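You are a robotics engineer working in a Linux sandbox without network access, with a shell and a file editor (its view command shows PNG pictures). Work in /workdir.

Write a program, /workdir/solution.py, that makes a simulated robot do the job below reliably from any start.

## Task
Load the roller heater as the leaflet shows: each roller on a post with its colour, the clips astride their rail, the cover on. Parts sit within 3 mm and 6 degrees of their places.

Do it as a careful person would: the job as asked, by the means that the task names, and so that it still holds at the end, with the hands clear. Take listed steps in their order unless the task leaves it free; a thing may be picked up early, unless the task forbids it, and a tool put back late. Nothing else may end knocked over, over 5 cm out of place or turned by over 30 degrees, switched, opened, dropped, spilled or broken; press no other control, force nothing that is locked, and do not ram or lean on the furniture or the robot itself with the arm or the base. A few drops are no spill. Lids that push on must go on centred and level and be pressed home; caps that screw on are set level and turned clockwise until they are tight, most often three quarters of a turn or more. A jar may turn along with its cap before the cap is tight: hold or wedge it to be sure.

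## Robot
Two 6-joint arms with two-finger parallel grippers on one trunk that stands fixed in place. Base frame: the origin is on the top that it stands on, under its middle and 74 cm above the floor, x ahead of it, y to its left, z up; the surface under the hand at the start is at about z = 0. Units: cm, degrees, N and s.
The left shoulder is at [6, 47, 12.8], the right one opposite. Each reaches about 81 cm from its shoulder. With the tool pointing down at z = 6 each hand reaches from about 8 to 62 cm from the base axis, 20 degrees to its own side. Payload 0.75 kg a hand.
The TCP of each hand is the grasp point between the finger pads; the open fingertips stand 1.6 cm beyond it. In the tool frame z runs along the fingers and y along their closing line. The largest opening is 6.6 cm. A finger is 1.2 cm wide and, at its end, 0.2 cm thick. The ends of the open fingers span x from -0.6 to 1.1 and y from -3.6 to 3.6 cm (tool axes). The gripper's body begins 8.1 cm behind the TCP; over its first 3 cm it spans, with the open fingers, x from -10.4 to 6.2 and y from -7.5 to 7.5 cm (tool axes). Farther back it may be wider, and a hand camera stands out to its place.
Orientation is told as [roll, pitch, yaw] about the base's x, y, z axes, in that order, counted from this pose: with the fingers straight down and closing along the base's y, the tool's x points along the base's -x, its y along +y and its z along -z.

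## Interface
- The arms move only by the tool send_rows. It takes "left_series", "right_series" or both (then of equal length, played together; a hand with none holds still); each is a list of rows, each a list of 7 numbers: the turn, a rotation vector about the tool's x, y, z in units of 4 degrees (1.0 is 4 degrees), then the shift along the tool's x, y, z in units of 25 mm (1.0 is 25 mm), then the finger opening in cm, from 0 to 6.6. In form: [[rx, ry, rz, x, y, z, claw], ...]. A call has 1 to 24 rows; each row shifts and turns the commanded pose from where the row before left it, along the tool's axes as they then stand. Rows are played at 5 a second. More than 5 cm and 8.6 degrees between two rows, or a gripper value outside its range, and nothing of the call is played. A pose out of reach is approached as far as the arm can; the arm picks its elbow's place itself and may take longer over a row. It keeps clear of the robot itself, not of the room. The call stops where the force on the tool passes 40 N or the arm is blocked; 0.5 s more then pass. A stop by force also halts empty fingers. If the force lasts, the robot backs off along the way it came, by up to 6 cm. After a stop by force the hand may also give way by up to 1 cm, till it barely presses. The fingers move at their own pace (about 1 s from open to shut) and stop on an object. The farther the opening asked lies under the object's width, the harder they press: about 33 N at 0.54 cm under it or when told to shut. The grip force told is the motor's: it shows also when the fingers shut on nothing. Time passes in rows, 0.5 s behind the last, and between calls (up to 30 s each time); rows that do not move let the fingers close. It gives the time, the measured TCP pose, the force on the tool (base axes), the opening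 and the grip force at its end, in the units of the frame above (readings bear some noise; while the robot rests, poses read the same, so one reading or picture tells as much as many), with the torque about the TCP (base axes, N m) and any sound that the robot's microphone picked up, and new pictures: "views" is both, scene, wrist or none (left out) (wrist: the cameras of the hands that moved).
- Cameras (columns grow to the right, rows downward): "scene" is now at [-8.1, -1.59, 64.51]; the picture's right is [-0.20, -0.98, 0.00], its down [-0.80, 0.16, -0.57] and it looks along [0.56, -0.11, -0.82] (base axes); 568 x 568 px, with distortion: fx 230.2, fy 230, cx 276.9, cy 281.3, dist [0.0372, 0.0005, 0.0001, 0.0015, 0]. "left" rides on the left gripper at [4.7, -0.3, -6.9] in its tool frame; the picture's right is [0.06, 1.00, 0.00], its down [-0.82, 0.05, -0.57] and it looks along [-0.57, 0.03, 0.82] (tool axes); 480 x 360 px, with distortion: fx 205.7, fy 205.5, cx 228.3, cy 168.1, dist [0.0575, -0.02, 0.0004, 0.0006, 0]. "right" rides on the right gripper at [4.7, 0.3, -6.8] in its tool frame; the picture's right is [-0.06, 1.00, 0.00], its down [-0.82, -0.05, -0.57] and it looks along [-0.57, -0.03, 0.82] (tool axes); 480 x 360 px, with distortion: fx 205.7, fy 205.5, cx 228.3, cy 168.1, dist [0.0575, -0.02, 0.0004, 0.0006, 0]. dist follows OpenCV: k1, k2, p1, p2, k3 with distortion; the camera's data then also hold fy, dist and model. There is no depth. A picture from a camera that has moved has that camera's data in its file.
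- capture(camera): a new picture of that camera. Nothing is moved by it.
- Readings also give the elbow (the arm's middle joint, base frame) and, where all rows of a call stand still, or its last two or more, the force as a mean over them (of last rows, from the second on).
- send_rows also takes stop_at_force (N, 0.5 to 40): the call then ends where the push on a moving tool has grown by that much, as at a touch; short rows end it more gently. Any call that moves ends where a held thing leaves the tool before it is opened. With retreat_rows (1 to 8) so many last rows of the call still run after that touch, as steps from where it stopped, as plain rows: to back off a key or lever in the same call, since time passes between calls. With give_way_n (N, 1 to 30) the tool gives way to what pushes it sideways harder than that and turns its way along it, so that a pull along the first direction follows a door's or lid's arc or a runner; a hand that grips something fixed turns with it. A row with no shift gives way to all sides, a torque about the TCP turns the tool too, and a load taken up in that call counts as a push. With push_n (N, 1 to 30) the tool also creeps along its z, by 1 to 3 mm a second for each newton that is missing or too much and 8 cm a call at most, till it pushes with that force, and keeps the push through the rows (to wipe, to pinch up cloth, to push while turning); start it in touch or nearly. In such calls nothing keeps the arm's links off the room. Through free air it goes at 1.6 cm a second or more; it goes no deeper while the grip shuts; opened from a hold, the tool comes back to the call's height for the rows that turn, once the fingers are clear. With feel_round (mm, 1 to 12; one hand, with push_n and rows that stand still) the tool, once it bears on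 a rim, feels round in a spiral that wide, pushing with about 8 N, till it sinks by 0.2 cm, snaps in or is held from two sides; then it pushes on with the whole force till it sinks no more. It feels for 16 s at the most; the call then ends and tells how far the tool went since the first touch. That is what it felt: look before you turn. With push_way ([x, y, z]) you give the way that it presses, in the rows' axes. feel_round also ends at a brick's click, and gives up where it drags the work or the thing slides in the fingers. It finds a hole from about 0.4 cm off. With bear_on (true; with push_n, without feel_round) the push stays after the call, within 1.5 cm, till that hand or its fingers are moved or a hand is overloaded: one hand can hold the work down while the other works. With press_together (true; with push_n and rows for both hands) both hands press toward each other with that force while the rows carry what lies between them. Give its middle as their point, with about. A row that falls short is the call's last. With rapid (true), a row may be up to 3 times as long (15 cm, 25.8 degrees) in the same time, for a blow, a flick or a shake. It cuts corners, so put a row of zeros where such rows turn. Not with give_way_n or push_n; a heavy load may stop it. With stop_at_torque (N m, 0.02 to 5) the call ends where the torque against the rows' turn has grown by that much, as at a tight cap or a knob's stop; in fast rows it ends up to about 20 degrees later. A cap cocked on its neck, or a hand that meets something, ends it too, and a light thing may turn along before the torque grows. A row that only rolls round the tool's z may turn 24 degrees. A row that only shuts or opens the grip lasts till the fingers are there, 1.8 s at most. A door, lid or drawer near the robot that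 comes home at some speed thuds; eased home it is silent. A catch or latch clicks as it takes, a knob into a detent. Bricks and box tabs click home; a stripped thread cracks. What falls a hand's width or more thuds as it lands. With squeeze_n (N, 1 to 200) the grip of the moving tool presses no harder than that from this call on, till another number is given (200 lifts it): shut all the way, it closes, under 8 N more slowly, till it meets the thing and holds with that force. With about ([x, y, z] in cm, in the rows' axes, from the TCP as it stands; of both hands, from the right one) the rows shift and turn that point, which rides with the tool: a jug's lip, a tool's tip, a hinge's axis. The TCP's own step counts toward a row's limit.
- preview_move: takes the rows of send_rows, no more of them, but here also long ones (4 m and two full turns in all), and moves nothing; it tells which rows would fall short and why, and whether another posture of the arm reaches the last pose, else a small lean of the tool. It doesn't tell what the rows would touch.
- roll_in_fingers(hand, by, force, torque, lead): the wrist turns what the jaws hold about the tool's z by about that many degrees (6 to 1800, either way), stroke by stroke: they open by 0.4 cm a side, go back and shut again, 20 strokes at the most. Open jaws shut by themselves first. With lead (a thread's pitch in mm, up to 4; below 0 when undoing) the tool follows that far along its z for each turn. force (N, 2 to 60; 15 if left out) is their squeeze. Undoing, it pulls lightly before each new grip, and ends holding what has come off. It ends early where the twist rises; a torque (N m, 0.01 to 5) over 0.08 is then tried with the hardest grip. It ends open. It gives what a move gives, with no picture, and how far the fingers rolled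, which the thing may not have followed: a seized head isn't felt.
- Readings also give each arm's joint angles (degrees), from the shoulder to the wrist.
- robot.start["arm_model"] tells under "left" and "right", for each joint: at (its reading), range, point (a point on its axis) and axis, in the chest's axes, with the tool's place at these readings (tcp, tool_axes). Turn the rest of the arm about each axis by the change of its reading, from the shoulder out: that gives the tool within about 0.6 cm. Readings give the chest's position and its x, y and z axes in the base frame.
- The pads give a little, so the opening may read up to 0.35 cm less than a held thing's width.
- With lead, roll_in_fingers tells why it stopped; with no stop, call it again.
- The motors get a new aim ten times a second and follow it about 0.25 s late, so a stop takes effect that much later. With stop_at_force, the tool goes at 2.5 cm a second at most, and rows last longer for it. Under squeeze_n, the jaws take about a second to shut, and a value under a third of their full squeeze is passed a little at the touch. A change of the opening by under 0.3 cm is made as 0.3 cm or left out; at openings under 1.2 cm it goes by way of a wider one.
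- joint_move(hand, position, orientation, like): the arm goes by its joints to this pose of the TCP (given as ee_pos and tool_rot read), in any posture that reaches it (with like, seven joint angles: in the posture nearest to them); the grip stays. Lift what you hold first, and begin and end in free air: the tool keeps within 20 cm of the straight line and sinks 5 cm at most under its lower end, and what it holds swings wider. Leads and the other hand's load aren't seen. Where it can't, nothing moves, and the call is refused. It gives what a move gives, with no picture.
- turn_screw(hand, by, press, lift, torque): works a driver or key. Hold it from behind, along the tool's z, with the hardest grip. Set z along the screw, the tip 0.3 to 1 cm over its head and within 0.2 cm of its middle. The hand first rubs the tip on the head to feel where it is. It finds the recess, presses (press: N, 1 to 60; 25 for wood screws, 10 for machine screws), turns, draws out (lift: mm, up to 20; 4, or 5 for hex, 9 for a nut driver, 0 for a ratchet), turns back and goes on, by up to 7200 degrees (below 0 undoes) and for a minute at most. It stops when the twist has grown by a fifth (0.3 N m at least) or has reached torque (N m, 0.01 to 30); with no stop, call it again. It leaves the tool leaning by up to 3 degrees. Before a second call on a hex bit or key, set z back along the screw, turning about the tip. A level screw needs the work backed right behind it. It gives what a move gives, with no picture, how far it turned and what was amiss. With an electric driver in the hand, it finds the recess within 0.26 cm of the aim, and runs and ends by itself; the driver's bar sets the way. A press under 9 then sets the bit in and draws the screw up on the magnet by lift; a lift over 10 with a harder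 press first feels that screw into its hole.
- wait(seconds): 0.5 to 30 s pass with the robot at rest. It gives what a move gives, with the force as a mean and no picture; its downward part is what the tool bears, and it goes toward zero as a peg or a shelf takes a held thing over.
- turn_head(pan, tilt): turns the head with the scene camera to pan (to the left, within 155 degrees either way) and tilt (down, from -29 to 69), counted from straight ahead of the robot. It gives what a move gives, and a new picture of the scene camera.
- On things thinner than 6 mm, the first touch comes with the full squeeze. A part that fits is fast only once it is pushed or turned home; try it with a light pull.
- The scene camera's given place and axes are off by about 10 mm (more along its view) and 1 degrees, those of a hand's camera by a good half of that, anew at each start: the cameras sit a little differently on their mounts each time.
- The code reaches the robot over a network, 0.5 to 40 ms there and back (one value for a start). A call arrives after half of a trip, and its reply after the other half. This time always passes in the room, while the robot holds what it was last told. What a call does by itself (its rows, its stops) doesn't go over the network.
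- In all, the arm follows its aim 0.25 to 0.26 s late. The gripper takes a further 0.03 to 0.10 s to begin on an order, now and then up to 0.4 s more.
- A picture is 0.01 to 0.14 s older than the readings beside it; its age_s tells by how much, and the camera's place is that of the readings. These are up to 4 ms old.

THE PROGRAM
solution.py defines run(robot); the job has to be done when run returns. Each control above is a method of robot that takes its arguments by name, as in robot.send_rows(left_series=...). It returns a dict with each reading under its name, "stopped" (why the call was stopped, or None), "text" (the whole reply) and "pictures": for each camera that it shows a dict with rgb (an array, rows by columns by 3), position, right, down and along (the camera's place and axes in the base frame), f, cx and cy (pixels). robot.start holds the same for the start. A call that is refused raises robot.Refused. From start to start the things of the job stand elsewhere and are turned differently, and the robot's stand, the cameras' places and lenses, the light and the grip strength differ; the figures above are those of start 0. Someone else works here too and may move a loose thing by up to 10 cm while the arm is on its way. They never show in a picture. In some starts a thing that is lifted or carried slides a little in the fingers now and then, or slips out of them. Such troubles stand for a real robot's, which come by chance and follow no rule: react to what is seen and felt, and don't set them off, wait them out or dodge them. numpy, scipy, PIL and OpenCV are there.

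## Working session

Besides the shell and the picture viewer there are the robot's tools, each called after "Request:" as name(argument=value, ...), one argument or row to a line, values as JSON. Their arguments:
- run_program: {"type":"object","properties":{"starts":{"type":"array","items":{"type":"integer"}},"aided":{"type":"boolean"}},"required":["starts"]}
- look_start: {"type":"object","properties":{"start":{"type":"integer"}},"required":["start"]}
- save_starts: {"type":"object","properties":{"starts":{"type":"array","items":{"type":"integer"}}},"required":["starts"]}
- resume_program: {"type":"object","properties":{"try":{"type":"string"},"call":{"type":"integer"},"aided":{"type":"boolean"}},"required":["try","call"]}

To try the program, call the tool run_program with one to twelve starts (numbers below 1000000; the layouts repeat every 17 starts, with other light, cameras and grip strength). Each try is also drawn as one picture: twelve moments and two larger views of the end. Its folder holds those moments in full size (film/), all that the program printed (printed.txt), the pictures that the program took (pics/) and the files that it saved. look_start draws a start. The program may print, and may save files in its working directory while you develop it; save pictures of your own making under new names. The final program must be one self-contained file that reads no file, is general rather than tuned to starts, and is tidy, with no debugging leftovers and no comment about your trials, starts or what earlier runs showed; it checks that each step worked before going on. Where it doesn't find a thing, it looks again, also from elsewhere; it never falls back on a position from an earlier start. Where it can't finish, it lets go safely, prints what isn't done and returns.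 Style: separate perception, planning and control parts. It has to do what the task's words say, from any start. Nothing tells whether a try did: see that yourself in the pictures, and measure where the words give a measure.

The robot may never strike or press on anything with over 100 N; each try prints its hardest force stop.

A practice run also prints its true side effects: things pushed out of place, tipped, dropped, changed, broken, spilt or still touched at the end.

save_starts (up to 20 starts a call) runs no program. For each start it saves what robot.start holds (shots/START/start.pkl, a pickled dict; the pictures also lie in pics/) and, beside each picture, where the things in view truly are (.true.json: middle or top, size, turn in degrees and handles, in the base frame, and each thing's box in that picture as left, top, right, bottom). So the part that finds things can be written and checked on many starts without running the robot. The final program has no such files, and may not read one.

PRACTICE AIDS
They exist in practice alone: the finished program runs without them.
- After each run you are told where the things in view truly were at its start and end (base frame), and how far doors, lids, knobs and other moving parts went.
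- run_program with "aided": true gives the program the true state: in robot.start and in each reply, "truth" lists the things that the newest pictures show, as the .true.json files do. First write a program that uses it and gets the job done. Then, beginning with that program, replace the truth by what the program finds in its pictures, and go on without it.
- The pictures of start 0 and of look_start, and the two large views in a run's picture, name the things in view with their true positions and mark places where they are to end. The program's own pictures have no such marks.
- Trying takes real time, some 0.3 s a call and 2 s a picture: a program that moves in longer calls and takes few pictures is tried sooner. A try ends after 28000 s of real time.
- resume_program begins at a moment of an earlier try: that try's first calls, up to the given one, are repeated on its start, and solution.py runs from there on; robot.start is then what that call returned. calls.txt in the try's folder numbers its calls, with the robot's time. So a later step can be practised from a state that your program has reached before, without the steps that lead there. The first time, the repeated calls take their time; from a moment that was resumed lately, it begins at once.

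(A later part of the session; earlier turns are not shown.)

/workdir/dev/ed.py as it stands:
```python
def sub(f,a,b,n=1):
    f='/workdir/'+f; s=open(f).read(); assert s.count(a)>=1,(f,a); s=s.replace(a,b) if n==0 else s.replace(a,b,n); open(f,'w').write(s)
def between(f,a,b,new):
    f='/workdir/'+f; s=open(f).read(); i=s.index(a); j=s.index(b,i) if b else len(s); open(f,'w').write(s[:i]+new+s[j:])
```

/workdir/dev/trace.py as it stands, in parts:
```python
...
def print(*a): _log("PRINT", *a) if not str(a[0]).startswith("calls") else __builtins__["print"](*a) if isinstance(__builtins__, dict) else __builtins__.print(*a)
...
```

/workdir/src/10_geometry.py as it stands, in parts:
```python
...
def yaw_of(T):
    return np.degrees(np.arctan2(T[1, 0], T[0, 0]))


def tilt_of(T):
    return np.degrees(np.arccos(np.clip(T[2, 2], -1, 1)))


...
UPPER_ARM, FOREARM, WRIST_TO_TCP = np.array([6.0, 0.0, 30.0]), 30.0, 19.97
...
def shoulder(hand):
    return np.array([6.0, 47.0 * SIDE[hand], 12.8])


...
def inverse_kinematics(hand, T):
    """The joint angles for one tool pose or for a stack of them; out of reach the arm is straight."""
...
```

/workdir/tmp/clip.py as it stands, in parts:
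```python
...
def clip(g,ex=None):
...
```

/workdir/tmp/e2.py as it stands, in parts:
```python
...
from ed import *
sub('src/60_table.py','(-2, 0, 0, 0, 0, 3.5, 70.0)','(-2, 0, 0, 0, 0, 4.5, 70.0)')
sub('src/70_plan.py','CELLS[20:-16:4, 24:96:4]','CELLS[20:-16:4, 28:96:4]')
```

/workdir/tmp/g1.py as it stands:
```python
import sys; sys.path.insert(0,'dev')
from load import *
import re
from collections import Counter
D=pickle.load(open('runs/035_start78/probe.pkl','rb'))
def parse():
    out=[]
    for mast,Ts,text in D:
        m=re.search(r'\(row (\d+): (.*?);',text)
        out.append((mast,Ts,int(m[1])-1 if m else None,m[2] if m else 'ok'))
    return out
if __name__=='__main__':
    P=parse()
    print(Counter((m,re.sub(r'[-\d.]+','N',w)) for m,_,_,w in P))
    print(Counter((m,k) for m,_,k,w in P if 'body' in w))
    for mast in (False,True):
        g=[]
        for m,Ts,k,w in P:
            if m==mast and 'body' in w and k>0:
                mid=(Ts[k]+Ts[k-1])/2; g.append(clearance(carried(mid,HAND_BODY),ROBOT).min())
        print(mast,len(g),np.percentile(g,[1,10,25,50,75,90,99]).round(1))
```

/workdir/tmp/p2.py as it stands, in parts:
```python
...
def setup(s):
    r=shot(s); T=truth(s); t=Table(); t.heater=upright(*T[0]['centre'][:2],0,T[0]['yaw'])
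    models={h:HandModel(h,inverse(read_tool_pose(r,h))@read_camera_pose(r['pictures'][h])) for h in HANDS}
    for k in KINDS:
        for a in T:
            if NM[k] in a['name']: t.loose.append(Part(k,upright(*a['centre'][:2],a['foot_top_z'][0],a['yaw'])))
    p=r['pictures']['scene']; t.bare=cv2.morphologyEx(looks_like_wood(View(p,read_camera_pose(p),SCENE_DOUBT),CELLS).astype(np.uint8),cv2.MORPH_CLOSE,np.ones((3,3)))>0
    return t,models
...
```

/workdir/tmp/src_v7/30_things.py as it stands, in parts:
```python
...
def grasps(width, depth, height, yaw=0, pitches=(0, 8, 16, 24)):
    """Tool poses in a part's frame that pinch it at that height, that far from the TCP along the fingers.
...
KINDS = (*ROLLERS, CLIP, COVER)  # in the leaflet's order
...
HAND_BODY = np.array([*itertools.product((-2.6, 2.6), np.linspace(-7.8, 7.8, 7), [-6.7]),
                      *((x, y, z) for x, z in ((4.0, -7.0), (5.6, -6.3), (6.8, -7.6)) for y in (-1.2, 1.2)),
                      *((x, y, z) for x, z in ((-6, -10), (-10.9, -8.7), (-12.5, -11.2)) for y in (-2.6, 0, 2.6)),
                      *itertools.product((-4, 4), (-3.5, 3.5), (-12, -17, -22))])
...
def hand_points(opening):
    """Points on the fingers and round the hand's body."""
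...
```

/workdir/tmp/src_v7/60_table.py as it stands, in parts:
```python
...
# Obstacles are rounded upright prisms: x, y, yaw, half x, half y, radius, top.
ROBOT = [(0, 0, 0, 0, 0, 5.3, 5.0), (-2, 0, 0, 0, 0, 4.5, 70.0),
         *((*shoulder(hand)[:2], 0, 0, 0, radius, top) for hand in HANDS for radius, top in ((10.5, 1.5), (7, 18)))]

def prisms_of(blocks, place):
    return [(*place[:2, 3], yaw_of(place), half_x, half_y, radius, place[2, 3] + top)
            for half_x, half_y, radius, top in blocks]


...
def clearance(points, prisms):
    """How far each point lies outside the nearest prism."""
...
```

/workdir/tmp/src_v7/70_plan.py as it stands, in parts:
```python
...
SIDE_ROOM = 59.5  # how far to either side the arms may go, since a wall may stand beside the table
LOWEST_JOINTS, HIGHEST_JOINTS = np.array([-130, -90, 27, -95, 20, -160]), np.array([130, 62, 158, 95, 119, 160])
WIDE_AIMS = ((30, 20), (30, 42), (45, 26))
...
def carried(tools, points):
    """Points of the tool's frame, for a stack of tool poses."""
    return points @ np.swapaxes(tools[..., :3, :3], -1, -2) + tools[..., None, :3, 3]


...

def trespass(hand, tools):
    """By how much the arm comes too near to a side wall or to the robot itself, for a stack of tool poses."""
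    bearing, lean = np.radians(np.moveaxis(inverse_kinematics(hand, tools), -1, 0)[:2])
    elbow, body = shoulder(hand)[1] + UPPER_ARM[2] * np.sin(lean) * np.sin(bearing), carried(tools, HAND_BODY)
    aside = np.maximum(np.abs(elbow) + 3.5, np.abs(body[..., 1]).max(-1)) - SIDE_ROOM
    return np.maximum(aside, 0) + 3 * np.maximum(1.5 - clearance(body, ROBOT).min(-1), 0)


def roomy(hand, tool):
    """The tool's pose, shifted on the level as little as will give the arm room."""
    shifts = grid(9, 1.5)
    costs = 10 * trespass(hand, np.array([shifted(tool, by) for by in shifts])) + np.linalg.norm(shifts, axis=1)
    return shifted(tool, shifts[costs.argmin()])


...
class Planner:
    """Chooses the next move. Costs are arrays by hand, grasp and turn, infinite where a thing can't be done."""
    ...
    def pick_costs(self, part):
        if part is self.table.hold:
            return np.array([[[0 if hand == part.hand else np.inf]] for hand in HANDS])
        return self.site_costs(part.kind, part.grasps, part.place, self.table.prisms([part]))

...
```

```bash
cd /workdir && cat > tmp/g3.py <<'EOF'
import sys; sys.path.insert(0,'dev'); sys.path.insert(0,'tmp')
from g1 import *
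P=parse(); S=shoulder('right')
def data(mast):
    B,OK=[],[]
    for m,Ts,k,w in P:
        if m!=mast: continue
        if 'body' in w and k>0: B.append((Ts[k]+Ts[k-1])/2)
        elif k is None: OK.append(Ts[-1])
        elif k>0: OK.append(Ts[k-1])
    return np.array(B),np.array(OK)
def gap(x,T,c):
    z0,z1=x[:2]; sp=x[2:].reshape(-1,4)
    p=carried(T,sp[:,:3])
    d=np.sqrt(((p[...,:2]-c[:2])**2).sum(-1)+(p[...,2]-np.clip(p[...,2],z0,z1))**2)-sp[:,3]
    return d.min(1)
if __name__=='__main__':
  B,OK=data(False)
  for init in ([0,12,0,0,-6,14],[0,12,0,0,-6,14,0,0,0,10],[0,12,0,4,-6,13,0,-4,-6,13,0,0,0,10],[0,12,0,4,-6,13,0,-4,-6,13,0,0,0,10,-8,0,-10,9,4,0,-7,10]):
    f=lambda x:np.r_[gap(x,B,S),np.minimum(gap(x,OK,S),0)]
    r=least_squares(f,np.array(init,float),loss='soft_l1',f_scale=.5)
    print(r.x[:2].round(1),r.x[2:].reshape(-1,4).round(1).tolist(),np.percentile(gap(r.x,B,S),[0,1,10,50,90,99,100]).round(1),gap(r.x,OK,S).min().round(1))
EOF
python3 tmp/g3.py
```

```text
[0.  3.7] [[-0.6, 0.1, -6.5, 18.2]] [-3.5 -3.  -1.6  0.   1.3  3.9  5.2] -2.8
[3.8 3.7] [[-0.7, 0.1, -6.8, 18.3], [8.0, -4.7, 10.3, 4.0]] [-3.4 -2.9 -1.6  0.1  1.2  3.8  4.8] -2.7
[-3.3  4. ] [[0.0, 3.6, -4.1, 14.4], [0.1, -3.2, -3.4, 14.4], [2.5, 1.1, 16.7, 1.6]] [-2.1 -1.7 -1.1 -0.   1.1  4.7  5.1] -1.5
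[8.  3.9] [[0.0, 3.7, -3.9, 14.3], [-0.0, -3.4, -3.7, 14.4], [9.0, -3.7, 9.8, 4.0], [-8.0, 0.9, -10.1, 9.1], [3.8, -0.3, -5.3, 10.3]] [-1.9 -1.6 -1.   0.   1.   4.3  5.1] -1.4
```

```bash
cd /workdir && cat > tmp/g4.py <<'EOF'
import sys; sys.path.insert(0,'dev'); sys.path.insert(0,'tmp')
from g3 import *
from scipy.optimize import minimize
B,OK=data(False)
B=B[np.hypot(*(B[:,:2,3]-S[:2]).T)>9]
def rep(name,g,x0):
    f=lambda x:np.r_[g(x,B),np.minimum(g(x,OK),0)]
    r=least_squares(f,np.array(x0,float),loss='soft_l1',f_scale=.3)
    print(name,r.x.round(2).tolist(),np.percentile(g(r.x,B),[0,1,10,50,90,99,100]).round(1),g(r.x,OK).min().round(1)); return r.x
def boxd(p,lo,hi): 
    d=np.maximum(np.maximum(lo-p,p-hi),0); return np.linalg.norm(d,axis=-1)
def intool(T,c): return np.einsum('ni,nij->nj',c-T[:,:3,3],T[:,:3,:3])
def c(z): return np.r_[S[:2],z]
rep('box vs point',lambda x,T: boxd(intool(T,c(x[0])),np.array([x[1],-x[3],-30]),np.array([x[2],x[3],x[4]]))-x[5],[4,-2,2,5,0,12])
def g2(x,T):
    p=intool(T,c(x[0]))
    return np.minimum(boxd(p,np.array([x[1],-x[3],-30]),np.array([x[2],x[3],x[4]])),boxd(p,np.array([x[6],-x[8],-30]),np.array([x[7],x[8],x[9]])))-x[5]
rep('2 boxes',g2,[4,-2,2,5,-5,12,-1,1,2,0])
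def g3(x,T):
    p=intool(T,c(x[0])); a=np.abs(p*[0,1,0])+p*[1,0,1]
    return np.min([np.linalg.norm(a-s[:3],axis=1)-s[3] for s in x[1:].reshape(-1,4)],0)
rep('sym1',g3,[4,0,4,-4,14])
rep('sym2',g3,[4,0,4,-4,14,3,0,-6,14])
x=rep('sym3',g3,[4,0,4,-4,14,3,0,-6,14,0,1,0,12])
pts=hand_points(4.0)
rep('points sphere',lambda x,T:np.linalg.norm(carried(T,pts)-c(x[0]),axis=-1).min(1)-x[1],[4,11])
def cyl(x,T):
    p=carried(T,pts); return np.hypot(np.maximum(np.hypot(*np.moveaxis(p[...,:2]-S[:2],-1,0))-x[0],0),np.maximum(p[...,2]-x[1],0)).min(1)-x[2]
rep('points cyl',cyl,[8,6,3])
def boxb(x,T):
    p=carried(T,pts)-c(0); return boxd(p,np.array([-x[0],-x[3],-9]),np.array([x[0],x[3],x[1]])).min(1)-x[2]
rep('points box',boxb,[7,6,3,7])
EOF
python3 tmp/g4.py
```

```text
box vs point [3.25, -1.08, 1.19, 4.53, -2.73, 13.04] [-1.8 -1.6 -1.  -0.   0.9  2.9  3.9] -1.5
2 boxes [3.69, -1.79, 2.07, 5.69, -2.87, 11.77, -2.05, 1.37, 2.16, -0.56] [-1.6 -1.4 -0.8 -0.   1.   2.2  3.6] -2.3
sym1 [3.11, 0.06, 3.48, -3.49, 14.6] [-1.9 -1.5 -1.   0.   0.9  2.7  3.8] -1.4
sym2 [3.05, 0.07, 3.52, -3.45, 14.58, -18.69, -9.93, -5.36, 17.16] [-1.9 -1.5 -1.   0.   0.9  2.5  3.8] -1.4
sym3 [3.99, 1.42, 4.99, -3.99, 12.86, -1.27, 4.74, -3.21, 12.72, 7.8, 4.28, 7.09, 4.06] [-1.7 -1.5 -0.9  0.   0.7  2.   3.9] -1.1
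points sphere [2.19, 12.41] [-2.8 -2.2 -1.5  0.1  1.3  2.   3.9] -2.7
points cyl [13.07, 15.04, -0.0] [0. 0. 0. 0. 0. 0. 0.] 0.0
points box [4.67, 4.97, 6.83, 3.75] [-2.8 -2.2 -1.4  0.   1.   2.3  4.5] -2.3
```

```bash
cd /workdir && cat > tmp/g5.py <<'EOF'
import sys; sys.path.insert(0,'dev'); sys.path.insert(0,'tmp')
from g3 import *
for mast in (False,True):
    B,OK=data(mast); c=np.zeros(2) if mast else S[:2]
    p=carried(np.concatenate([B,OK]),hand_points(4.0)).reshape(-1,3); r=np.hypot(*(p[:,:2]-c).T)
    print([(z,np.sort(r[(p[:,2]>=z)&(p[:,2]<z+2)])[[0,20]].round(1).tolist()) for z in range(0,30,2)])
B,OK=data(True)
rows=[]
for T in B:
    g=clearance(carried(T,HAND_BODY),ROBOT); R=T[:3,:3]
    rows.append((*T[:3,3],np.degrees(np.arctan2(-R[1,0],-R[0,0])),*R[:2,2],g.min(),g.argmin(),*inverse_kinematics('right',T)[:3]))
R=np.array(rows); print(R[np.argsort(-R[:,6])][:25].round(1))
K=np.array([(0,3.5,-3.5),(0,-3.5,-3.5)])
for name,g,x0 in (('k',lambda x,T:np.linalg.norm(carried(T,K)-[x[0],0,x[1]],axis=-1).min(1)-x[2],[0,3,12]),
   ('kc',lambda x,T:np.linalg.norm((carried(T,K)-[x[0],0,0])[...,:2],axis=-1).min(1)-x[1],[0,10])):
    r=least_squares(lambda x:np.r_[g(x,B),np.minimum(g(x,OK),0)],np.array(x0,float),loss='soft_l1',f_scale=.3)
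    print(name,r.x.round(2).tolist(),np.percentile(g(r.x,B),[0,1,10,50,90,99,100]).round(1),g(r.x,OK).min().round(1))
EOF
python3 tmp/g5.py
```

```text
[(0, [9.5, 10.4]), (2, [10.2, 10.6]), (4, [10.1, 10.5]), (6, [9.8, 10.5]), (8, [6.1, 6.8]), (10, [4.0, 5.7]), (12, [3.9, 4.7]), (14, [0.7, 3.6]), (16, [0.1, 2.4]), (18, [0.1, 1.7]), (20, [0.2, 1.3]), (22, [0.5, 1.3]), (24, [0.1, 1.1]), (26, [0.7, 1.3]), (28, [0.4, 1.6])]
[(0, [5.5, 5.9]), (2, [4.9, 5.5]), (4, [2.4, 4.7]), (6, [2.5, 3.3]), (8, [1.0, 2.2]), (10, [0.1, 1.7]), (12, [0.1, 1.3]), (14, [0.2, 1.4]), (16, [0.3, 1.5]), (18, [0.2, 1.2]), (20, [0.2, 1.6]), (22, [0.3, 1.5]), (24, [0.1, 1.9]), (26, [0.1, 2.0]), (28, [0.8, 2.2])]
[[  7.6  -4.6   3.8  10.5  -0.6  -0.1   4.3  19.   74.1  30.5  90. ]
 [  7.8  -4.2   2.2  17.9  -0.4  -0.1   3.6  19.   76.7  32.2  88.1]
 [  7.6  -2.9   3.5  18.3  -0.5  -0.2   3.3  19.   76.4  34.6  82.2]
 [  4.   -7.1   5.5 -24.5  -0.5   0.2   2.7  19.   77.9  13.  114.5]
 [  7.1  -3.9   3.  -69.1  -0.1   0.3   2.3  18.   84.2  14.1 114.6]
 [  2.4  -7.    6.9  -2.9  -0.5   0.    1.8  13.   79.6  17.5 104.6]
 [ 10.2   1.8   1.6 114.4  -0.2   0.5   1.7   6.   77.6  23.2 107.4]
 [  8.9  -0.6   1.5 124.3  -0.2   0.3   1.5  25.   80.   22.3 105.1]
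 [  8.1  -3.6   4.6  23.8  -0.1  -0.    1.4  13.   84.9  23.6  92.9]
 [  7.8  -2.2   4.7  21.4  -0.2  -0.1   1.2  19.   82.2  28.6  85.5]
 [  7.3  -3.6   5.5 -66.1  -0.1   0.2   1.2   7.   86.3  16.4 103. ]
 [  9.1   3.3   2.4 -58.4  -0.3   0.5   1.    7.   78.2  25.2 101.8]
 [  7.   -9.6   2.8  59.   -0.3  -0.5   0.8   6.   82.1  32.2  88.4]
 [  6.3  -3.8   5.7 -58.8  -0.2   0.3   0.7  18.   84.8  13.4 108.5]
 [  9.9   3.    2.1 -68.7  -0.2   0.5   0.7   7.   79.4  23.9 104. ]
 [  7.   -2.4   5.5 -53.2  -0.1   0.2   0.5  18.   85.3  18.3 100.3]
 [  8.1   0.9   4.4 140.2  -0.4   0.3   0.5  28.   76.7  23.5  99.5]
 [  8.8  -1.1   2.7 -46.6   0.   -0.    0.4  37.   87.2  28.9  87.9]
 [  4.9  -7.4   3.8 178.7  -0.1   0.    0.4   0.   90.   16.5 105.9]
 [ 10.4   7.1   2.3 -88.7  -0.    0.5   0.4   0.   83.9  27.6  98.2]
 [  9.6  -0.5   2.1 -49.8   0.   -0.1   0.4   7.   86.8  31.4  84.9]
 [  9.6   0.8   2.8  60.7  -0.   -0.1   0.3  13.   84.9  34.3  78.4]
 [  8.8  -1.1   4.4 110.8  -0.1   0.3   0.2   6.   83.1  18.6 103.3]
 [  5.8  -4.5   2.1 -65.9  -0.1   0.2   0.1  18.   88.   17.9 108.5]
 [  6.3  -3.8   6.4  12.2  -0.1  -0.    0.1  19.   85.8  21.6  92.6]]
k [-0.85, 5.87, 8.24] [-1.8 -1.5 -1.2 -0.   5.7 10.1 11.3] -1.3
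kc [-0.39, 6.61] [-2.6 -2.4 -1.2  0.7  5.3 10.4 10.9] -3.1
```

```bash
cd /workdir && cat > tmp/e4.py <<'EOF'
import sys; sys.path.insert(0,'dev')
from ed import *
between('src/60_table.py','ROBOT = [','def prisms_of','''ROBOT = [(0, 0, 0, 0, 0, 6.0, 5.0), (-2, 0, 0, 0, 0, 3.5, 70.0),
         *((*shoulder(hand)[:2], 0, 0, 0, radius, top)
           for hand in HANDS for radius, top in ((10.5, 1.5), (7.0, 7.5), (4.0, 18.0)))]


''')
between('src/70_plan.py','def trespass(hand, tools):','def roomy','''def trespass(hand, tools):
    """By how much the arm comes too near to a side wall or to the robot itself, for a stack of tool poses."""
    bearing, lean = np.radians(np.moveaxis(inverse_kinematics(hand, tools), -1, 0)[:2])
    elbow, body = shoulder(hand)[1] + UPPER_ARM[2] * np.sin(lean) * np.sin(bearing), carried(tools, HAND_BODY)
    aside = np.maximum(np.abs(elbow) + 3.5, np.abs(body[..., 1]).max(-1)) - SIDE_ROOM
    guarded = GUARD - np.linalg.norm(carried(tools, KNUCKLES) - shoulder(hand) * [1, 1, 0.25], axis=-1).min(-1)
    return np.maximum(aside, 0) + np.maximum(guarded, 0) / 2 + 3 * np.maximum(1.5 - clearance(body, ROBOT).min(-1), 0)


''')
sub('src/70_plan.py','LOWEST_JOINTS, HIGHEST_JOINTS =','''GUARD = 16.5  # the robot lets the knuckles come no nearer than about this to the foot of their arm
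KNUCKLES = np.array([(0, -3.5, -3.5), (0, 3.5, -3.5)])
LOWEST_JOINTS, HIGHEST_JOINTS =''')
EOF
python3 tmp/e4.py; cat > tmp/p3.py <<'EOF'
import sys; sys.path.insert(0,'dev'); sys.path.insert(0,'tmp')
from p2 import *
for s in range(17):
    t,models=setup(s); P=Planner(models,t)
    for p in t.loose:
        if min(np.hypot(*(p.middle-shoulder(h))[:2]) for h in HANDS)>20.5: continue
        t2=copy.copy(t); t2.loose=[x for x in t.loose if x is p or x.kind is not p.kind and KINDS.index(x.kind)>KINDS.index(p.kind)]
        c=Planner(models,t2).pick_costs(p); o=[]
        for i in np.argsort(c.ravel())[:7]:
            h,g,k=np.unravel_index(i,c.shape); T=p.place@p.kind.turns[k]@p.grasps[g].tool
            m=np.linalg.norm(carried(T,KNUCKLES)-shoulder(HANDS[h])*[1,1,.25],axis=-1).min()-14.6
            o.append('g%d/%d p%.0f %.1f m%.1f'%(g,k,180-tilt_of(T),c[h,g,k],m))
        print(s,p.kind.name[:5],p.middle[:2].round(1),round(yaw_of(p.place)),' | '.join(o))
EOF
python3 tmp/p3.py
```

```text
1 clip [ 21.8 -40.5] -90 g0/0 p0 0.0 m2.5 | g1/0 p8 0.1 m2.0 | g57/0 p5 1.1 m2.6 | g58/0 p5 1.8 m1.8 | g56/0 p15 2.8 m3.3 | g17/1 p45 4.7 m1.5 | g18/1 p35 5.4 m1.3
1 clip [ 21.8 -46.5] -90 g0/0 p0 0.0 m2.5 | g1/0 p8 0.1 m2.0 | g57/0 p5 1.1 m2.6 | g58/0 p5 1.8 m1.8 | g56/0 p15 2.8 m3.3 | g20/1 p15 18.3 m-1.5 | g19/1 p25 18.4 m-1.4
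2 clip [ 21.8 -40.5] -90 g0/0 p0 0.0 m2.5 | g1/0 p8 0.1 m2.0 | g57/0 p5 1.1 m2.6 | g58/0 p5 1.8 m1.8 | g56/0 p15 2.8 m3.3 | g17/1 p45 4.7 m1.5 | g18/1 p35 5.4 m1.3
2 clip [ 21.8 -46.5] -90 g0/0 p0 0.0 m2.5 | g1/0 p8 0.1 m2.0 | g57/0 p5 1.1 m2.6 | g58/0 p5 1.8 m1.8 | g56/0 p15 2.8 m3.3 | g20/1 p15 18.3 m-1.5 | g19/1 p25 18.4 m-1.4
3 clip [ 23.  -44.4] -140 g21/1 p5 1.1 m2.3 | g20/1 p15 1.7 m3.0 | g23/0 p15 2.2 m2.5 | g22/0 p5 2.6 m1.8 | g22/1 p5 2.9 m1.5 | g55/0 p25 3.2 m1.6 | g54/0 p35 3.6 m2.0
4 clip [ 25.7 -44.2] -92 g0/0 p0 0.0 m5.9 | g1/0 p8 0.1 m5.4 | g2/0 p16 0.2 m4.8 | g57/0 p5 1.1 m6.0 | g58/0 p5 1.1 m5.2 | g21/1 p5 1.3 m2.6 | g59/0 p15 1.3 m4.3
6 clip [ 24.1 -39. ] -5 g0/0 p0 0.2 m3.1 | g1/0 p8 0.3 m2.8 | g2/0 p16 0.5 m2.5 | g0/1 p0 0.6 m2.8 | g1/1 p8 0.7 m3.1 | g3/0 p24 0.9 m2.2 | g2/1 p16 1.0 m3.4
8 clip [ 26.  -43.2] -91 g0/0 p0 0.0 m6.3 | g1/0 p8 0.1 m5.7 | g2/0 p16 0.2 m5.2 | g57/0 p5 1.1 m6.4 | g58/0 p5 1.1 m5.5 | g21/1 p5 1.3 m3.1 | g59/0 p15 1.3 m4.7
9 clip [ 19.2 -54.2] -88 g21/1 p5 27.2 m-2.3 | g55/0 p25 30.4 m1.4 | g56/0 p15 32.1 m0.7 | g0/0 p0 35.4 m-0.0 | g57/0 p5 36.2 m-0.0 | g1/1 p8 39.3 m-0.0 | g22/1 p5 40.2 m-1.8
9 clip [ 24.9 -41.9] -11 g0/0 p0 0.2 m2.8 | g1/0 p8 0.3 m2.5 | g0/1 p0 0.5 m2.5 | g2/0 p16 0.6 m2.3 | g1/1 p8 0.7 m2.8 | g3/0 p24 0.9 m2.0 | g2/1 p16 0.9 m3.1
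10 clip [ 18.4 -43.4] -9 g17/0 p45 11.3 m0.9 | g18/0 p35 11.8 m0.4 | g19/0 p25 12.4 m-0.2 | g20/0 p15 15.1 m-0.8 | g21/0 p5 18.4 m-1.5 | g53/0 p45 24.7 m-2.2 | g54/0 p35 25.8 m-2.6
12 clip [ 22.7 -37.9] 171 g0/1 p0 0.1 m2.8 | g1/1 p8 0.2 m2.4 | g2/1 p16 0.5 m2.0 | g0/0 p0 0.6 m2.4 | g1/0 p8 0.8 m2.7 | g2/0 p16 1.0 m3.1 | g21/1 p5 1.1 m3.6
12 clip [ 26.2 -45. ] -92 g0/0 p0 0.0 m6.4 | g1/0 p8 0.1 m5.9 | g2/0 p16 0.2 m5.4 | g57/0 p5 1.1 m6.6 | g58/0 p5 1.1 m5.7 | g21/1 p5 1.3 m2.9 | g59/0 p15 1.3 m4.9
13 clip [ 23.9 -42.9] -45 g0/0 p0 0.0 m3.2 | g1/0 p8 0.1 m2.7 | g2/0 p16 0.3 m2.2 | g0/1 p0 0.9 m2.7 | g1/1 p8 1.0 m3.2 | g21/0 p5 1.1 m1.9 | g57/0 p5 1.2 m3.2
14 clip [ 24.3 -39.8] 144 g0/1 p0 0.0 m4.4 | g1/1 p8 0.1 m3.9 | g2/1 p16 0.3 m3.4 | g0/0 p0 0.9 m3.9 | g1/0 p8 1.0 m4.4 | g21/1 p5 1.1 m3.2 | g57/1 p5 1.2 m4.4
16 clip [ 25.2 -47.6] 111 g0/1 p0 0.0 m4.5 | g1/1 p8 0.1 m4.0 | g2/1 p16 0.3 m3.5 | g0/0 p0 1.0 m4.0 | g57/1 p5 1.1 m4.6 | g58/1 p5 1.2 m3.8 | g22/1 p5 1.3 m2.0
16 clip [ 24.5 -53.3] -77 g21/1 p5 1.5 m2.2 | g20/1 p15 2.4 m1.7 | g19/1 p25 5.0 m1.2 | g25/0 p35 6.7 m1.1 | g18/1 p35 7.6 m0.8 | g24/0 p25 9.3 m1.6 | g26/0 p45 9.6 m0.7
```

```bash
cd /workdir && python3 - <<'EOF'
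import sys; sys.path.insert(0,'dev')
from ed import *
sub('src/70_plan.py','''    return np.maximum(aside, 0) + np.maximum(guarded, 0) / 2 + 3 * np.maximum(1.5 - clearance(body, ROBOT).min(-1), 0)
''','''    inside = 1.5 - clearance(body, ROBOT).min(-1)
    return np.maximum(aside, 0) + 0.3 * np.maximum(guarded, 0) ** 2 + 3 * np.maximum(inside, 0)
''')
EOF
cat dev/mkresume.py dev/replay.py; dev/tx.sh 033_start81 'PLAN|SETB|STOP|REFUS|SITS|find clip|held clip|standing|lowered|AIM|pressed|TRUE' | awk '$1>=395' | cut -c1-150
```

```text
"""mkresume.py run call [python to edit st]: build a solution.py that carries the job's state at the last step boundary up to that call"""
import sys,os,pickle,base64,zlib,copy; sys.path.insert(0,'/workdir/dev')
import replay, numpy as np
run,upto=sys.argv[1],int(sys.argv[2]); f=f'/workdir/tmp/state2_{run}_{upto}.pkl'
if not os.path.exists(f):
    S={}
    def patch(G):
        def snap(job,*a):
            sc=getattr(job,'scout',job)
            if getattr(job,'unchecked',None): return
            t=job.table; K=G['KINDS']; st=dict(k=len(G['_CALLS']),heater=t.heater,loaded=t.loaded,bare=t.bare,out=sc.out,loose=[(K.index(p.kind),p.place,p.doubt) for p in t.loose],
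                hold=t.hold and (K.index(t.hold.kind),t.hold.hand,tuple(t.hold.grasp),t.hold.origin),lost=getattr(t,'lost',None) and (K.index(t.lost[0]),t.lost[1]))
            for h,a in sc.arms.items():
                st[h]={k:getattr(a,k) for k in('command','goal','heading','opening')}; st[h+'m']={k:v for k,v in vars(a.model).items()}
            S['s']=copy.deepcopy(st)
        G['_wrap'](G['Job'],'advance',before=snap)
    replay.replay(run,upto,patch); pickle.dump(S['s'],open(f,'wb'))
st=pickle.load(open(f,'rb')); os.system('/workdir/dev/build.sh')
if len(sys.argv)>3: exec(sys.argv[3])
open('/workdir/solution.py','a').write('_STATE = %r\n'%base64.b64encode(zlib.compress(pickle.dumps(st))).decode()); print('resume at call',st['k'],'loaded',sorted(st['loaded']))
"""replay a run offline: R=Replay(run); R.go() runs the current sources against the logged replies"""
import pickle,glob,numpy as np,cv2,os
class End(BaseException): pass
def calls(run):
    start,C=pickle.load(open(f'/workdir/runs/{run}/calls.pkl','rb')); return start,C
import functools
@functools.lru_cache(None)
def numbers(run):
    have=sorted({int(os.path.basename(f).split('_')[0]) for f in glob.glob(f'/workdir/runs/{run}/pics/*.png')})
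    ks=[k+1 for k,(n,kw,r) in enumerate(calls(run)[1]) if not isinstance(r,str) and r['pictures']]
    return dict(zip(ks[::-1],have[::-1]))
def withpics(run,k,rep):
    k=numbers(run).get(k,0)
    if not k and not glob.glob(f'/workdir/runs/{run}/pics/000_*.png'): return rep
    rep=dict(rep); rep['pictures']={c:{**p,'rgb':np.ascontiguousarray(cv2.imread(f'/workdir/runs/{run}/pics/{k:03d}_{c}.png')[...,::-1])} for c,p in rep['pictures'].items()}; return rep
class Fake:
    class Refused(Exception): pass
    def __init__(s,run,upto=None):
        s.run=run; st,s.C=calls(run); s.start=withpics(run,0,st); s.k=0; s.upto=upto or len(s.C)
    def __getattr__(s,name):
        def call(**kw):
            if s.k>=s.upto: raise End
            n,k,rep=s.C[s.k]; s.k+=1
            if n!=name: print('diverged at',s.k); raise End
            if isinstance(rep,str): raise s.Refused(rep)
            return withpics(s.run,s.k,rep)
        return call
def replay(run,upto=None,patch=None):
    """runs the run's own solution.py; returns its globals (with _FITS and JOB)"""
    G={'_KEEP':True}; exec(compile(open(f'/workdir/runs/{run}/solution.py').read(),'sol','exec'),G)
    G['_wrap'](G['Job'],'__init__',lambda o,s,*a: G.__setitem__('JOB',s))
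    G['_VIEWS']={}
    G['_wrap'](G['Arm'],'look',lambda o,s: G['_VIEWS'].__setitem__(len(G['_CALLS']),(o,s.tool,s.width,s.hand)))
    if patch: patch(G)
    try: G['run'](Fake(run,upto))
    except End: pass
    return G
 399 pressed to 7 N, left .00 miss [-.04 -.04] push 1 max 1
 403 pressed to 26 N, left .03 miss [-.05 .05] push 0 max 1
 405 pressed to 7 N, left .77 miss [-.12 .05] push 8 max 8
 409 SITS 7 [.0 .1 .0][-.00 .00 .07]
 409 PLAN ('left', 'small green roller', '[47.4 18.2 3.9]', 'grasp', 2, 'pitch 16', 'slot', 9, '[6.7 -3.8 5.0]', 'tilt 0', 'cost .9')
 423 PLAN ('left', 'small green roller', 'held', 'grasp', 0, 'pitch 16', 'slot', 9, '[6.7 -3.8 5.0]', 'tilt 0', 'cost .6')
 434 pressed to 7 N, left .02 miss [-.01 .04] push 0 max 0
 439 pressed to 26 N, left -.00 miss [-.02 .02] push 1 max 2
 441 pressed to 8 N, left .72 miss [-.08 .13] push 8 max 8
 445 SITS 9 [-.2 -.9 0][.02 -.03 .09]
 445 PLAN ('right', 'clip', '[25.6 -26.6 2.4]', 'grasp', 3, 'pitch 24', 'slot', 10, '[10.4 -4.5 5.0]', 'tilt 0', 'cost 6.0')
 448 find clip 130/153 s0.86 at [25.48 -26.50 .28] yaw -2.5 tilt .1 d [-.1 .0 -.3][-.13 .11 -.22]
 455 find clip 109/136 s0.76 at [25.56 -26.52 .36] yaw -2.6 tilt .2 d [-.1 -.2 0][.08 -.02 .08]
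 460 PLAN ('right', 'clip', 'held', 'grasp', 0, 'pitch 24', 'slot', 10, '[10.4 -4.5 5.0]', 'tilt 0', 'cost 5.3')
 462 held clip 101/110 s0.88 at [26.71 10.06 13.98] yaw -32.6 tilt .4 d [-.2 0 .3][-.00 .01 .09]
 462 AIM foot in seat [-.21 -.07 8.87] sidestep [.00 .00 .00]
 468 held clip 98/110 s0.87 at [26.87 9.88 8.02] yaw -32.9 tilt 1.3 d [.0 .0 0][-.00 -.01 .01]
 468 AIM foot in seat [.05 -.08 2.93] sidestep [.00 .00 .00]
 487 pressed to 26 N, left -.07 miss [.10 .14] push 10 max 11
 500 STOPPED stopped (right hand): the force on the tool passed its limit at 40 N (the readings are from after the stop); the commanded pose is now th
 500 SETBACK the right arm stopped short: stopped (right hand): the force on the tool passed its limit at 40 N (the readings are from after the stop);
 505 SITS 10 [-.1 -.5 -.5][-.00 -.13 .70]
 520 PLAN ('right', 'clip', 'held', 'grasp', 0, 'pitch 24', 'slot', 10, '[10.4 -4.5 5.0]', 'tilt 0', 'cost 7.8')
 522 held clip 58/135 s0.54 at [27.73 12.44 14.05] yaw -37.2 tilt 43.4 d [42.5 4.2 -6.7][-.44 2.31 .08]
 522 SETBACK the clip has shifted in the hand
 524 PLAN ('right', 'clip', 'held', 'grasp', 0, 'pitch 19', 'slot', None, '[14.0 -6.0 .0]', 'tilt 0', 'cost 8.1')
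 526 held clip 128/147 s0.92 at [13.93 -8.30 15.17] yaw -2.3 tilt 55.5 d [-55.6 5.0 .1][-.07 -2.54 1.86]
 526 SETBACK the clip has shifted in the hand
 528 PLAN ('right', 'clip', 'held', 'grasp', 0, 'pitch 38', 'slot', None, '[14.0 -6.0 .0]', 'tilt 0', 'cost 10.0')
 530 held clip 109/138 s0.91 at [13.74 -5.84 13.77] yaw -45.0 tilt 2.7 d [-1.7 1.3 0][-.03 -.06 .04]
 538 SETBACK the right arm stopped short: out of reach
 541 PLAN ('right', 'clip', 'held', 'grasp', 0, 'pitch 40', 'slot', None, '[14.0 -4.0 .0]', 'tilt 0', 'cost 10.4')
 543 held clip 105/138 s0.91 at [14.16 -3.82 13.69] yaw 45.2 tilt 1.1 d [-.3 0 .3][-.00 .05 -.06]
 551 pressed to 4 N, left .52 miss [-.03 -.17] push 6 max 6
 554 PLAN ('left', 'clip', '[14.1 -3.8 1.8]', 'grasp', 1, 'pitch 8', 'slot', 10, '[10.4 -4.5 5.0]', 'tilt 0', 'cost 2.8')
 558 find clip 109/139 s0.88 at [14.21 -4.41 -.30] yaw 43.4 tilt .2 d [.0 .2 -1.3][-.30 -.49 -.21]
 565 find clip 113/132 s0.91 at [14.18 -4.28 -.11] yaw 44.7 tilt .1 d [.1 .0 1.3][.06 .11 .19]
 570 PLAN ('left', 'clip', 'held', 'grasp', 0, 'pitch 8', 'slot', 10, '[10.4 -4.5 5.0]', 'tilt 0', 'cost 2.7')
 572 held clip 80/93 s0.85 at [26.86 9.80 13.67] yaw 147.9 tilt .7 d [.5 .3 .6][-.00 .04 .14]
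 572 AIM foot in seat [-1.02 -1.33 8.63] sidestep [.00 .13 .00]
 577 held clip 77/93 s0.88 at [25.38 9.06 8.67] yaw 149.6 tilt 2.1 d [-.1 -.5 -.7][.02 -.02 .03]
 577 AIM foot in seat [-.04 .08 3.62] sidestep [.00 .13 .00]
 593 pressed to 26 N, left .06 miss [-.02 -.01] push 15 max 15
 600 pressed to 26 N, left .34 miss [-.08 -.09] push 27 max 27
 600 pressed to 26 N, left 1.49 miss [-.08 -.09] push 27 max 27
 604 SITS 10 [-.5 -1.3 -1.0][.03 .02 .85]
 619 PLAN ('left', 'clip', 'held', 'grasp', 0, 'pitch 8', 'slot', 10, '[10.4 -4.5 5.0]', 'tilt 0', 'cost 2.7')
 621 held clip 79/95 s0.89 at [25.40 9.12 13.78] yaw 150.5 tilt .7 d [.7 -.5 .1][.04 .09 .06]
 621 AIM foot in seat [-.19 .22 8.69] sidestep [.00 -.13 .00]
 626 held clip 77/93 s0.90 at [25.42 9.29 8.67] yaw 150.3 tilt 1.9 d [-.3 -.3 -.2][.01 -.01 .02]
 626 AIM foot in seat [-.09 .10 3.61] sidestep [.00 -.13 .00]
 641 pressed to 26 N, left .09 miss [.01 .00] push 14 max 14
 650 pressed to 26 N, left .20 miss [.06 .03] push 28 max 28
 650 pressed to 26 N, left 1.35 miss [.06 .03] push 28 max 28
 654 SITS 10 [-3.4 -.7 -1.1][.01 -.19 .61]
 670 PLAN ('left', 'clip', 'held', 'grasp', 0, 'pitch 8', 'slot', 10, '[10.4 -4.5 5.0]', 'tilt 0', 'cost 2.7')
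 672 held clip 78/96 s0.87 at [25.43 9.10 13.67] yaw 150.2 tilt 1.4 d [-1.5 -.4 -.1][.02 .08 .07]
 672 AIM foot in seat [-.35 -.19 8.56] sidestep [.00 .25 .00]
 677 held clip 77/95 s0.87 at [25.14 9.03 8.66] yaw 150.6 tilt 2.4 d [-.3 .0 0][.00 -.01 .03]
 677 AIM foot in seat [-.08 .09 3.62] sidestep [.00 .25 .00]
 693 pressed to 26 N, left .04 miss [-.01 -.05] push 15 max 16
 700 pressed to 26 N, left .41 miss [-.02 -.06] push 29 max 29
 700 pressed to 26 N, left 1.56 miss [-.02 -.06] push 29 max 29
 704 SITS 10 [-2.0 -.6 -.2][.01 .15 .73]
 719 PLAN ('left', 'clip', 'held', 'grasp', 0, 'pitch 8', 'slot', 10, '[10.4 -4.5 5.0]', 'tilt 0', 'cost 2.7')
 721 held clip 78/93 s0.89 at [25.21 9.09 13.91] yaw 151.0 tilt .3 d [-.6 -.4 0][.02 .11 .09]
 721 AIM foot in seat [-.06 .65 8.75] sidestep [.00 -.25 .00]
 727 held clip 74/93 s0.87 at [25.40 9.71 8.34] yaw 149.9 tilt 1.7 d [-.3 .1 -.3][.00 -.01 .03]
 727 AIM foot in seat [.10 .04 3.14] sidestep [.00 -.25 .00]
 740 pressed to 26 N, left .04 miss [-.00 -.02] push 12 max 12
 749 pressed to 26 N, left .22 miss [.03 .03] push 28 max 28
 749 pressed to 26 N, left 1.37 miss [.03 .03] push 28 max 28
 753 SITS 10 [-2.1 -.5 -.4][.01 -.28 .73]
 753 PLAN ('right', 'clip', '[23.2 -43.1 2.4]', 'grasp', 2, 'pitch 16', 'slot', 11, '[10.4 -1.5 5.0]', 'tilt 0', 'cost 2.5')
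 756 find clip 133/152 s0.82 at [23.28 -42.95 .24] yaw -43.6 tilt .0 d [0 .0 1.3][-.03 .11 -.26]
 763 find clip 117/130 s0.89 at [23.33 -42.99 .37] yaw -44.9 tilt .1 d [0 -.1 -1.2][.07 .01 .13]
 768 PLAN ('right', 'clip', 'held', 'grasp', 0, 'pitch 16', 'slot', 11, '[10.4 -1.5 5.0]', 'tilt 0', 'cost 2.2')
 770 held clip 70/81 s0.70 at [23.95 6.97 13.98] yaw -29.4 tilt 1.1 d [.6 .5 .3][-.03 -.04 .13]
 770 AIM foot in seat [-.01 -.06 8.88] sidestep [.00 .00 .00]
 776 held clip 50/57 s0.89 at [24.12 7.10 8.32] yaw -30.1 tilt 1.4 d [-.3 -.3 0][.02 .05 -.06]
 776 AIM foot in seat [.09 .13 3.21] sidestep [.00 .00 .00]
 797 pressed to 26 N, left -.23 miss [.10 .14] push 17 max 19
 801 pressed to 26 N, left -.16 miss [.08 .07] push 17 max 19
 807 pressed to 25 N, left .71 miss [.04 .06] push 25 max 25
 811 SITS 11 [-.3 -.7 -.8][.01 .02 .12]
 811 PLAN ('right', 'clip', '[26.3 -34.0 2.4]', 'grasp', 1, 'pitch 8', 'slot', 12, '[10.4 1.5 5.0]', 'tilt 0', 'cost 1.4')
 813 find clip 103/134 s0.91 at [26.52 -34.13 .24] yaw 85.3 tilt .1 d [-.1 .1 -4.7][-.18 -.24 -.26]
 820 find clip 108/123 s0.96 at [26.45 -34.09 .39] yaw 85.3 tilt .1 d [-.1 .0 .0][.03 .07 .14]
 825 PLAN ('right', 'clip', 'held', 'grasp', 0, 'pitch 8', 'slot', 12, '[10.4 1.5 5.0]', 'tilt 0', 'cost 1.3')
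 827 held clip 58/62 s0.74 at [22.55 4.51 14.02] yaw -29.7 tilt 1.4 d [.9 .3 .1][-.02 .01 .21]
 827 AIM foot in seat [.04 .02 8.90] sidestep [.00 .00 .00]
 832 held clip 55/60 s0.83 at [22.54 4.49 8.50] yaw -30.6 tilt 1.6 d [-.2 -.6 -.5][.03 .01 -.02]
 832 AIM foot in seat [.07 .09 3.38] sidestep [.00 .00 .00]
 847 pressed to 26 N, left -.03 miss [-.01 -.02] push 4 max 5
 854 pressed to 26 N, left -.10 miss [.05 .05] push 9 max 11
 860 pressed to 17 N, left .79 miss [.04 .03] push 18 max 18
 864 SITS 12 [-.8 -1.2 -.1][.01 -.07 .27]
 864 PLAN ('right', 'clip', '[33.2 -21.8 2.4]', 'grasp', 23, 'pitch 15', 'slot', None, '[16.0 -12.0 .0]', 'tilt 0', 'cost 8.9')
 866 find clip 176/194 s0.94 at [33.25 -21.85 .34] yaw 3.6 tilt .0 d [0 .0 1.0][.01 -.10 -.16]
 873 find clip 149/158 s0.96 at [33.10 -21.77 .51] yaw 4.8 tilt .9 d [.9 0 1.2][-.14 .09 .17]
 878 PLAN ('right', 'clip', 'held', 'grasp', 0, 'pitch 15', 'slot', None, '[16.0 -12.0 .0]', 'tilt 0', 'cost 7.4')
 880 held clip 90/101 s0.93 at [15.96 -11.83 13.66] yaw 43.9 tilt 2.3 d [.2 2.6 -1.1][-.11 .01 -.02]
 888 pressed to 4 N, left .58 miss [-.13 -.24] push 10 max 10
 891 PLAN ('right', 'clip', '[16.1 -11.8 1.9]', 'grasp', 1, 'pitch 8', 'slot', 13, '[10.4 4.5 5.0]', 'tilt 0', 'cost 1.1')
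 893 find clip 135/147 s0.92 at [16.15 -11.64 -.15] yaw 45.4 tilt .2 d [.1 .1 .3][.12 .09 -.12]
 900 find clip 113/123 s0.91 at [16.15 -11.58 -.12] yaw 45.5 tilt .1 d [.1 .1 .1][.04 .04 .03]
 905 PLAN ('right', 'clip', 'held', 'grasp', 0, 'pitch 8', 'slot', 13, '[10.4 4.5 5.0]', 'tilt 0', 'cost .8')
 907 held clip 50/56 s0.66 at [20.87 1.95 14.07] yaw -29.3 tilt 1.6 d [1.2 .0 .2][-.02 -.04 .24]
 907 AIM foot in seat [-.10 .00 8.97] sidestep [.00 .00 .00]
 912 held clip 57/64 s0.77 at [20.97 1.76 8.58] yaw -30.1 tilt 1.5 d [-.4 -.4 -.6][.02 .01 -.03]
 912 AIM foot in seat [.10 -.08 3.47] sidestep [.00 .00 .00]
 924 pressed to 26 N, left .09 miss [-.01 .03] push 6 max 6
 929 pressed to 26 N, left .00 miss [.01 .00] push 7 max 7
 934 pressed to 13 N, left .77 miss [.04 .03] push 15 max 15
 938 SITS 13 [-1.0 -.7 -.2][.01 -.08 .24]
 938 PLAN ('right', 'cover', '[43.3 -33.2 9.6]', 'grasp', 2, 'pitch 16', 'slot', 14, '[.0 .0 4.3]', 'tilt 0', 'cost 4.6')
 951 PLAN ('right', 'cover', 'held', 'grasp', 0, 'pitch 16', 'slot', 14, '[.0 .0 4.3]', 'tilt 0', 'cost 4.1')
 962 pressed to 7 N, left .04 miss [.08 -.07] push 0 max 0
 962 pressed to 26 N, left -.21 miss [.08 -.07] push 0 max 0
 964 pressed to 6 N, left .69 miss [-.05 -.12] push 8 max 8
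 968 SITS 14 [.0 -.1 -.2][.05 -.12 -.08]
```

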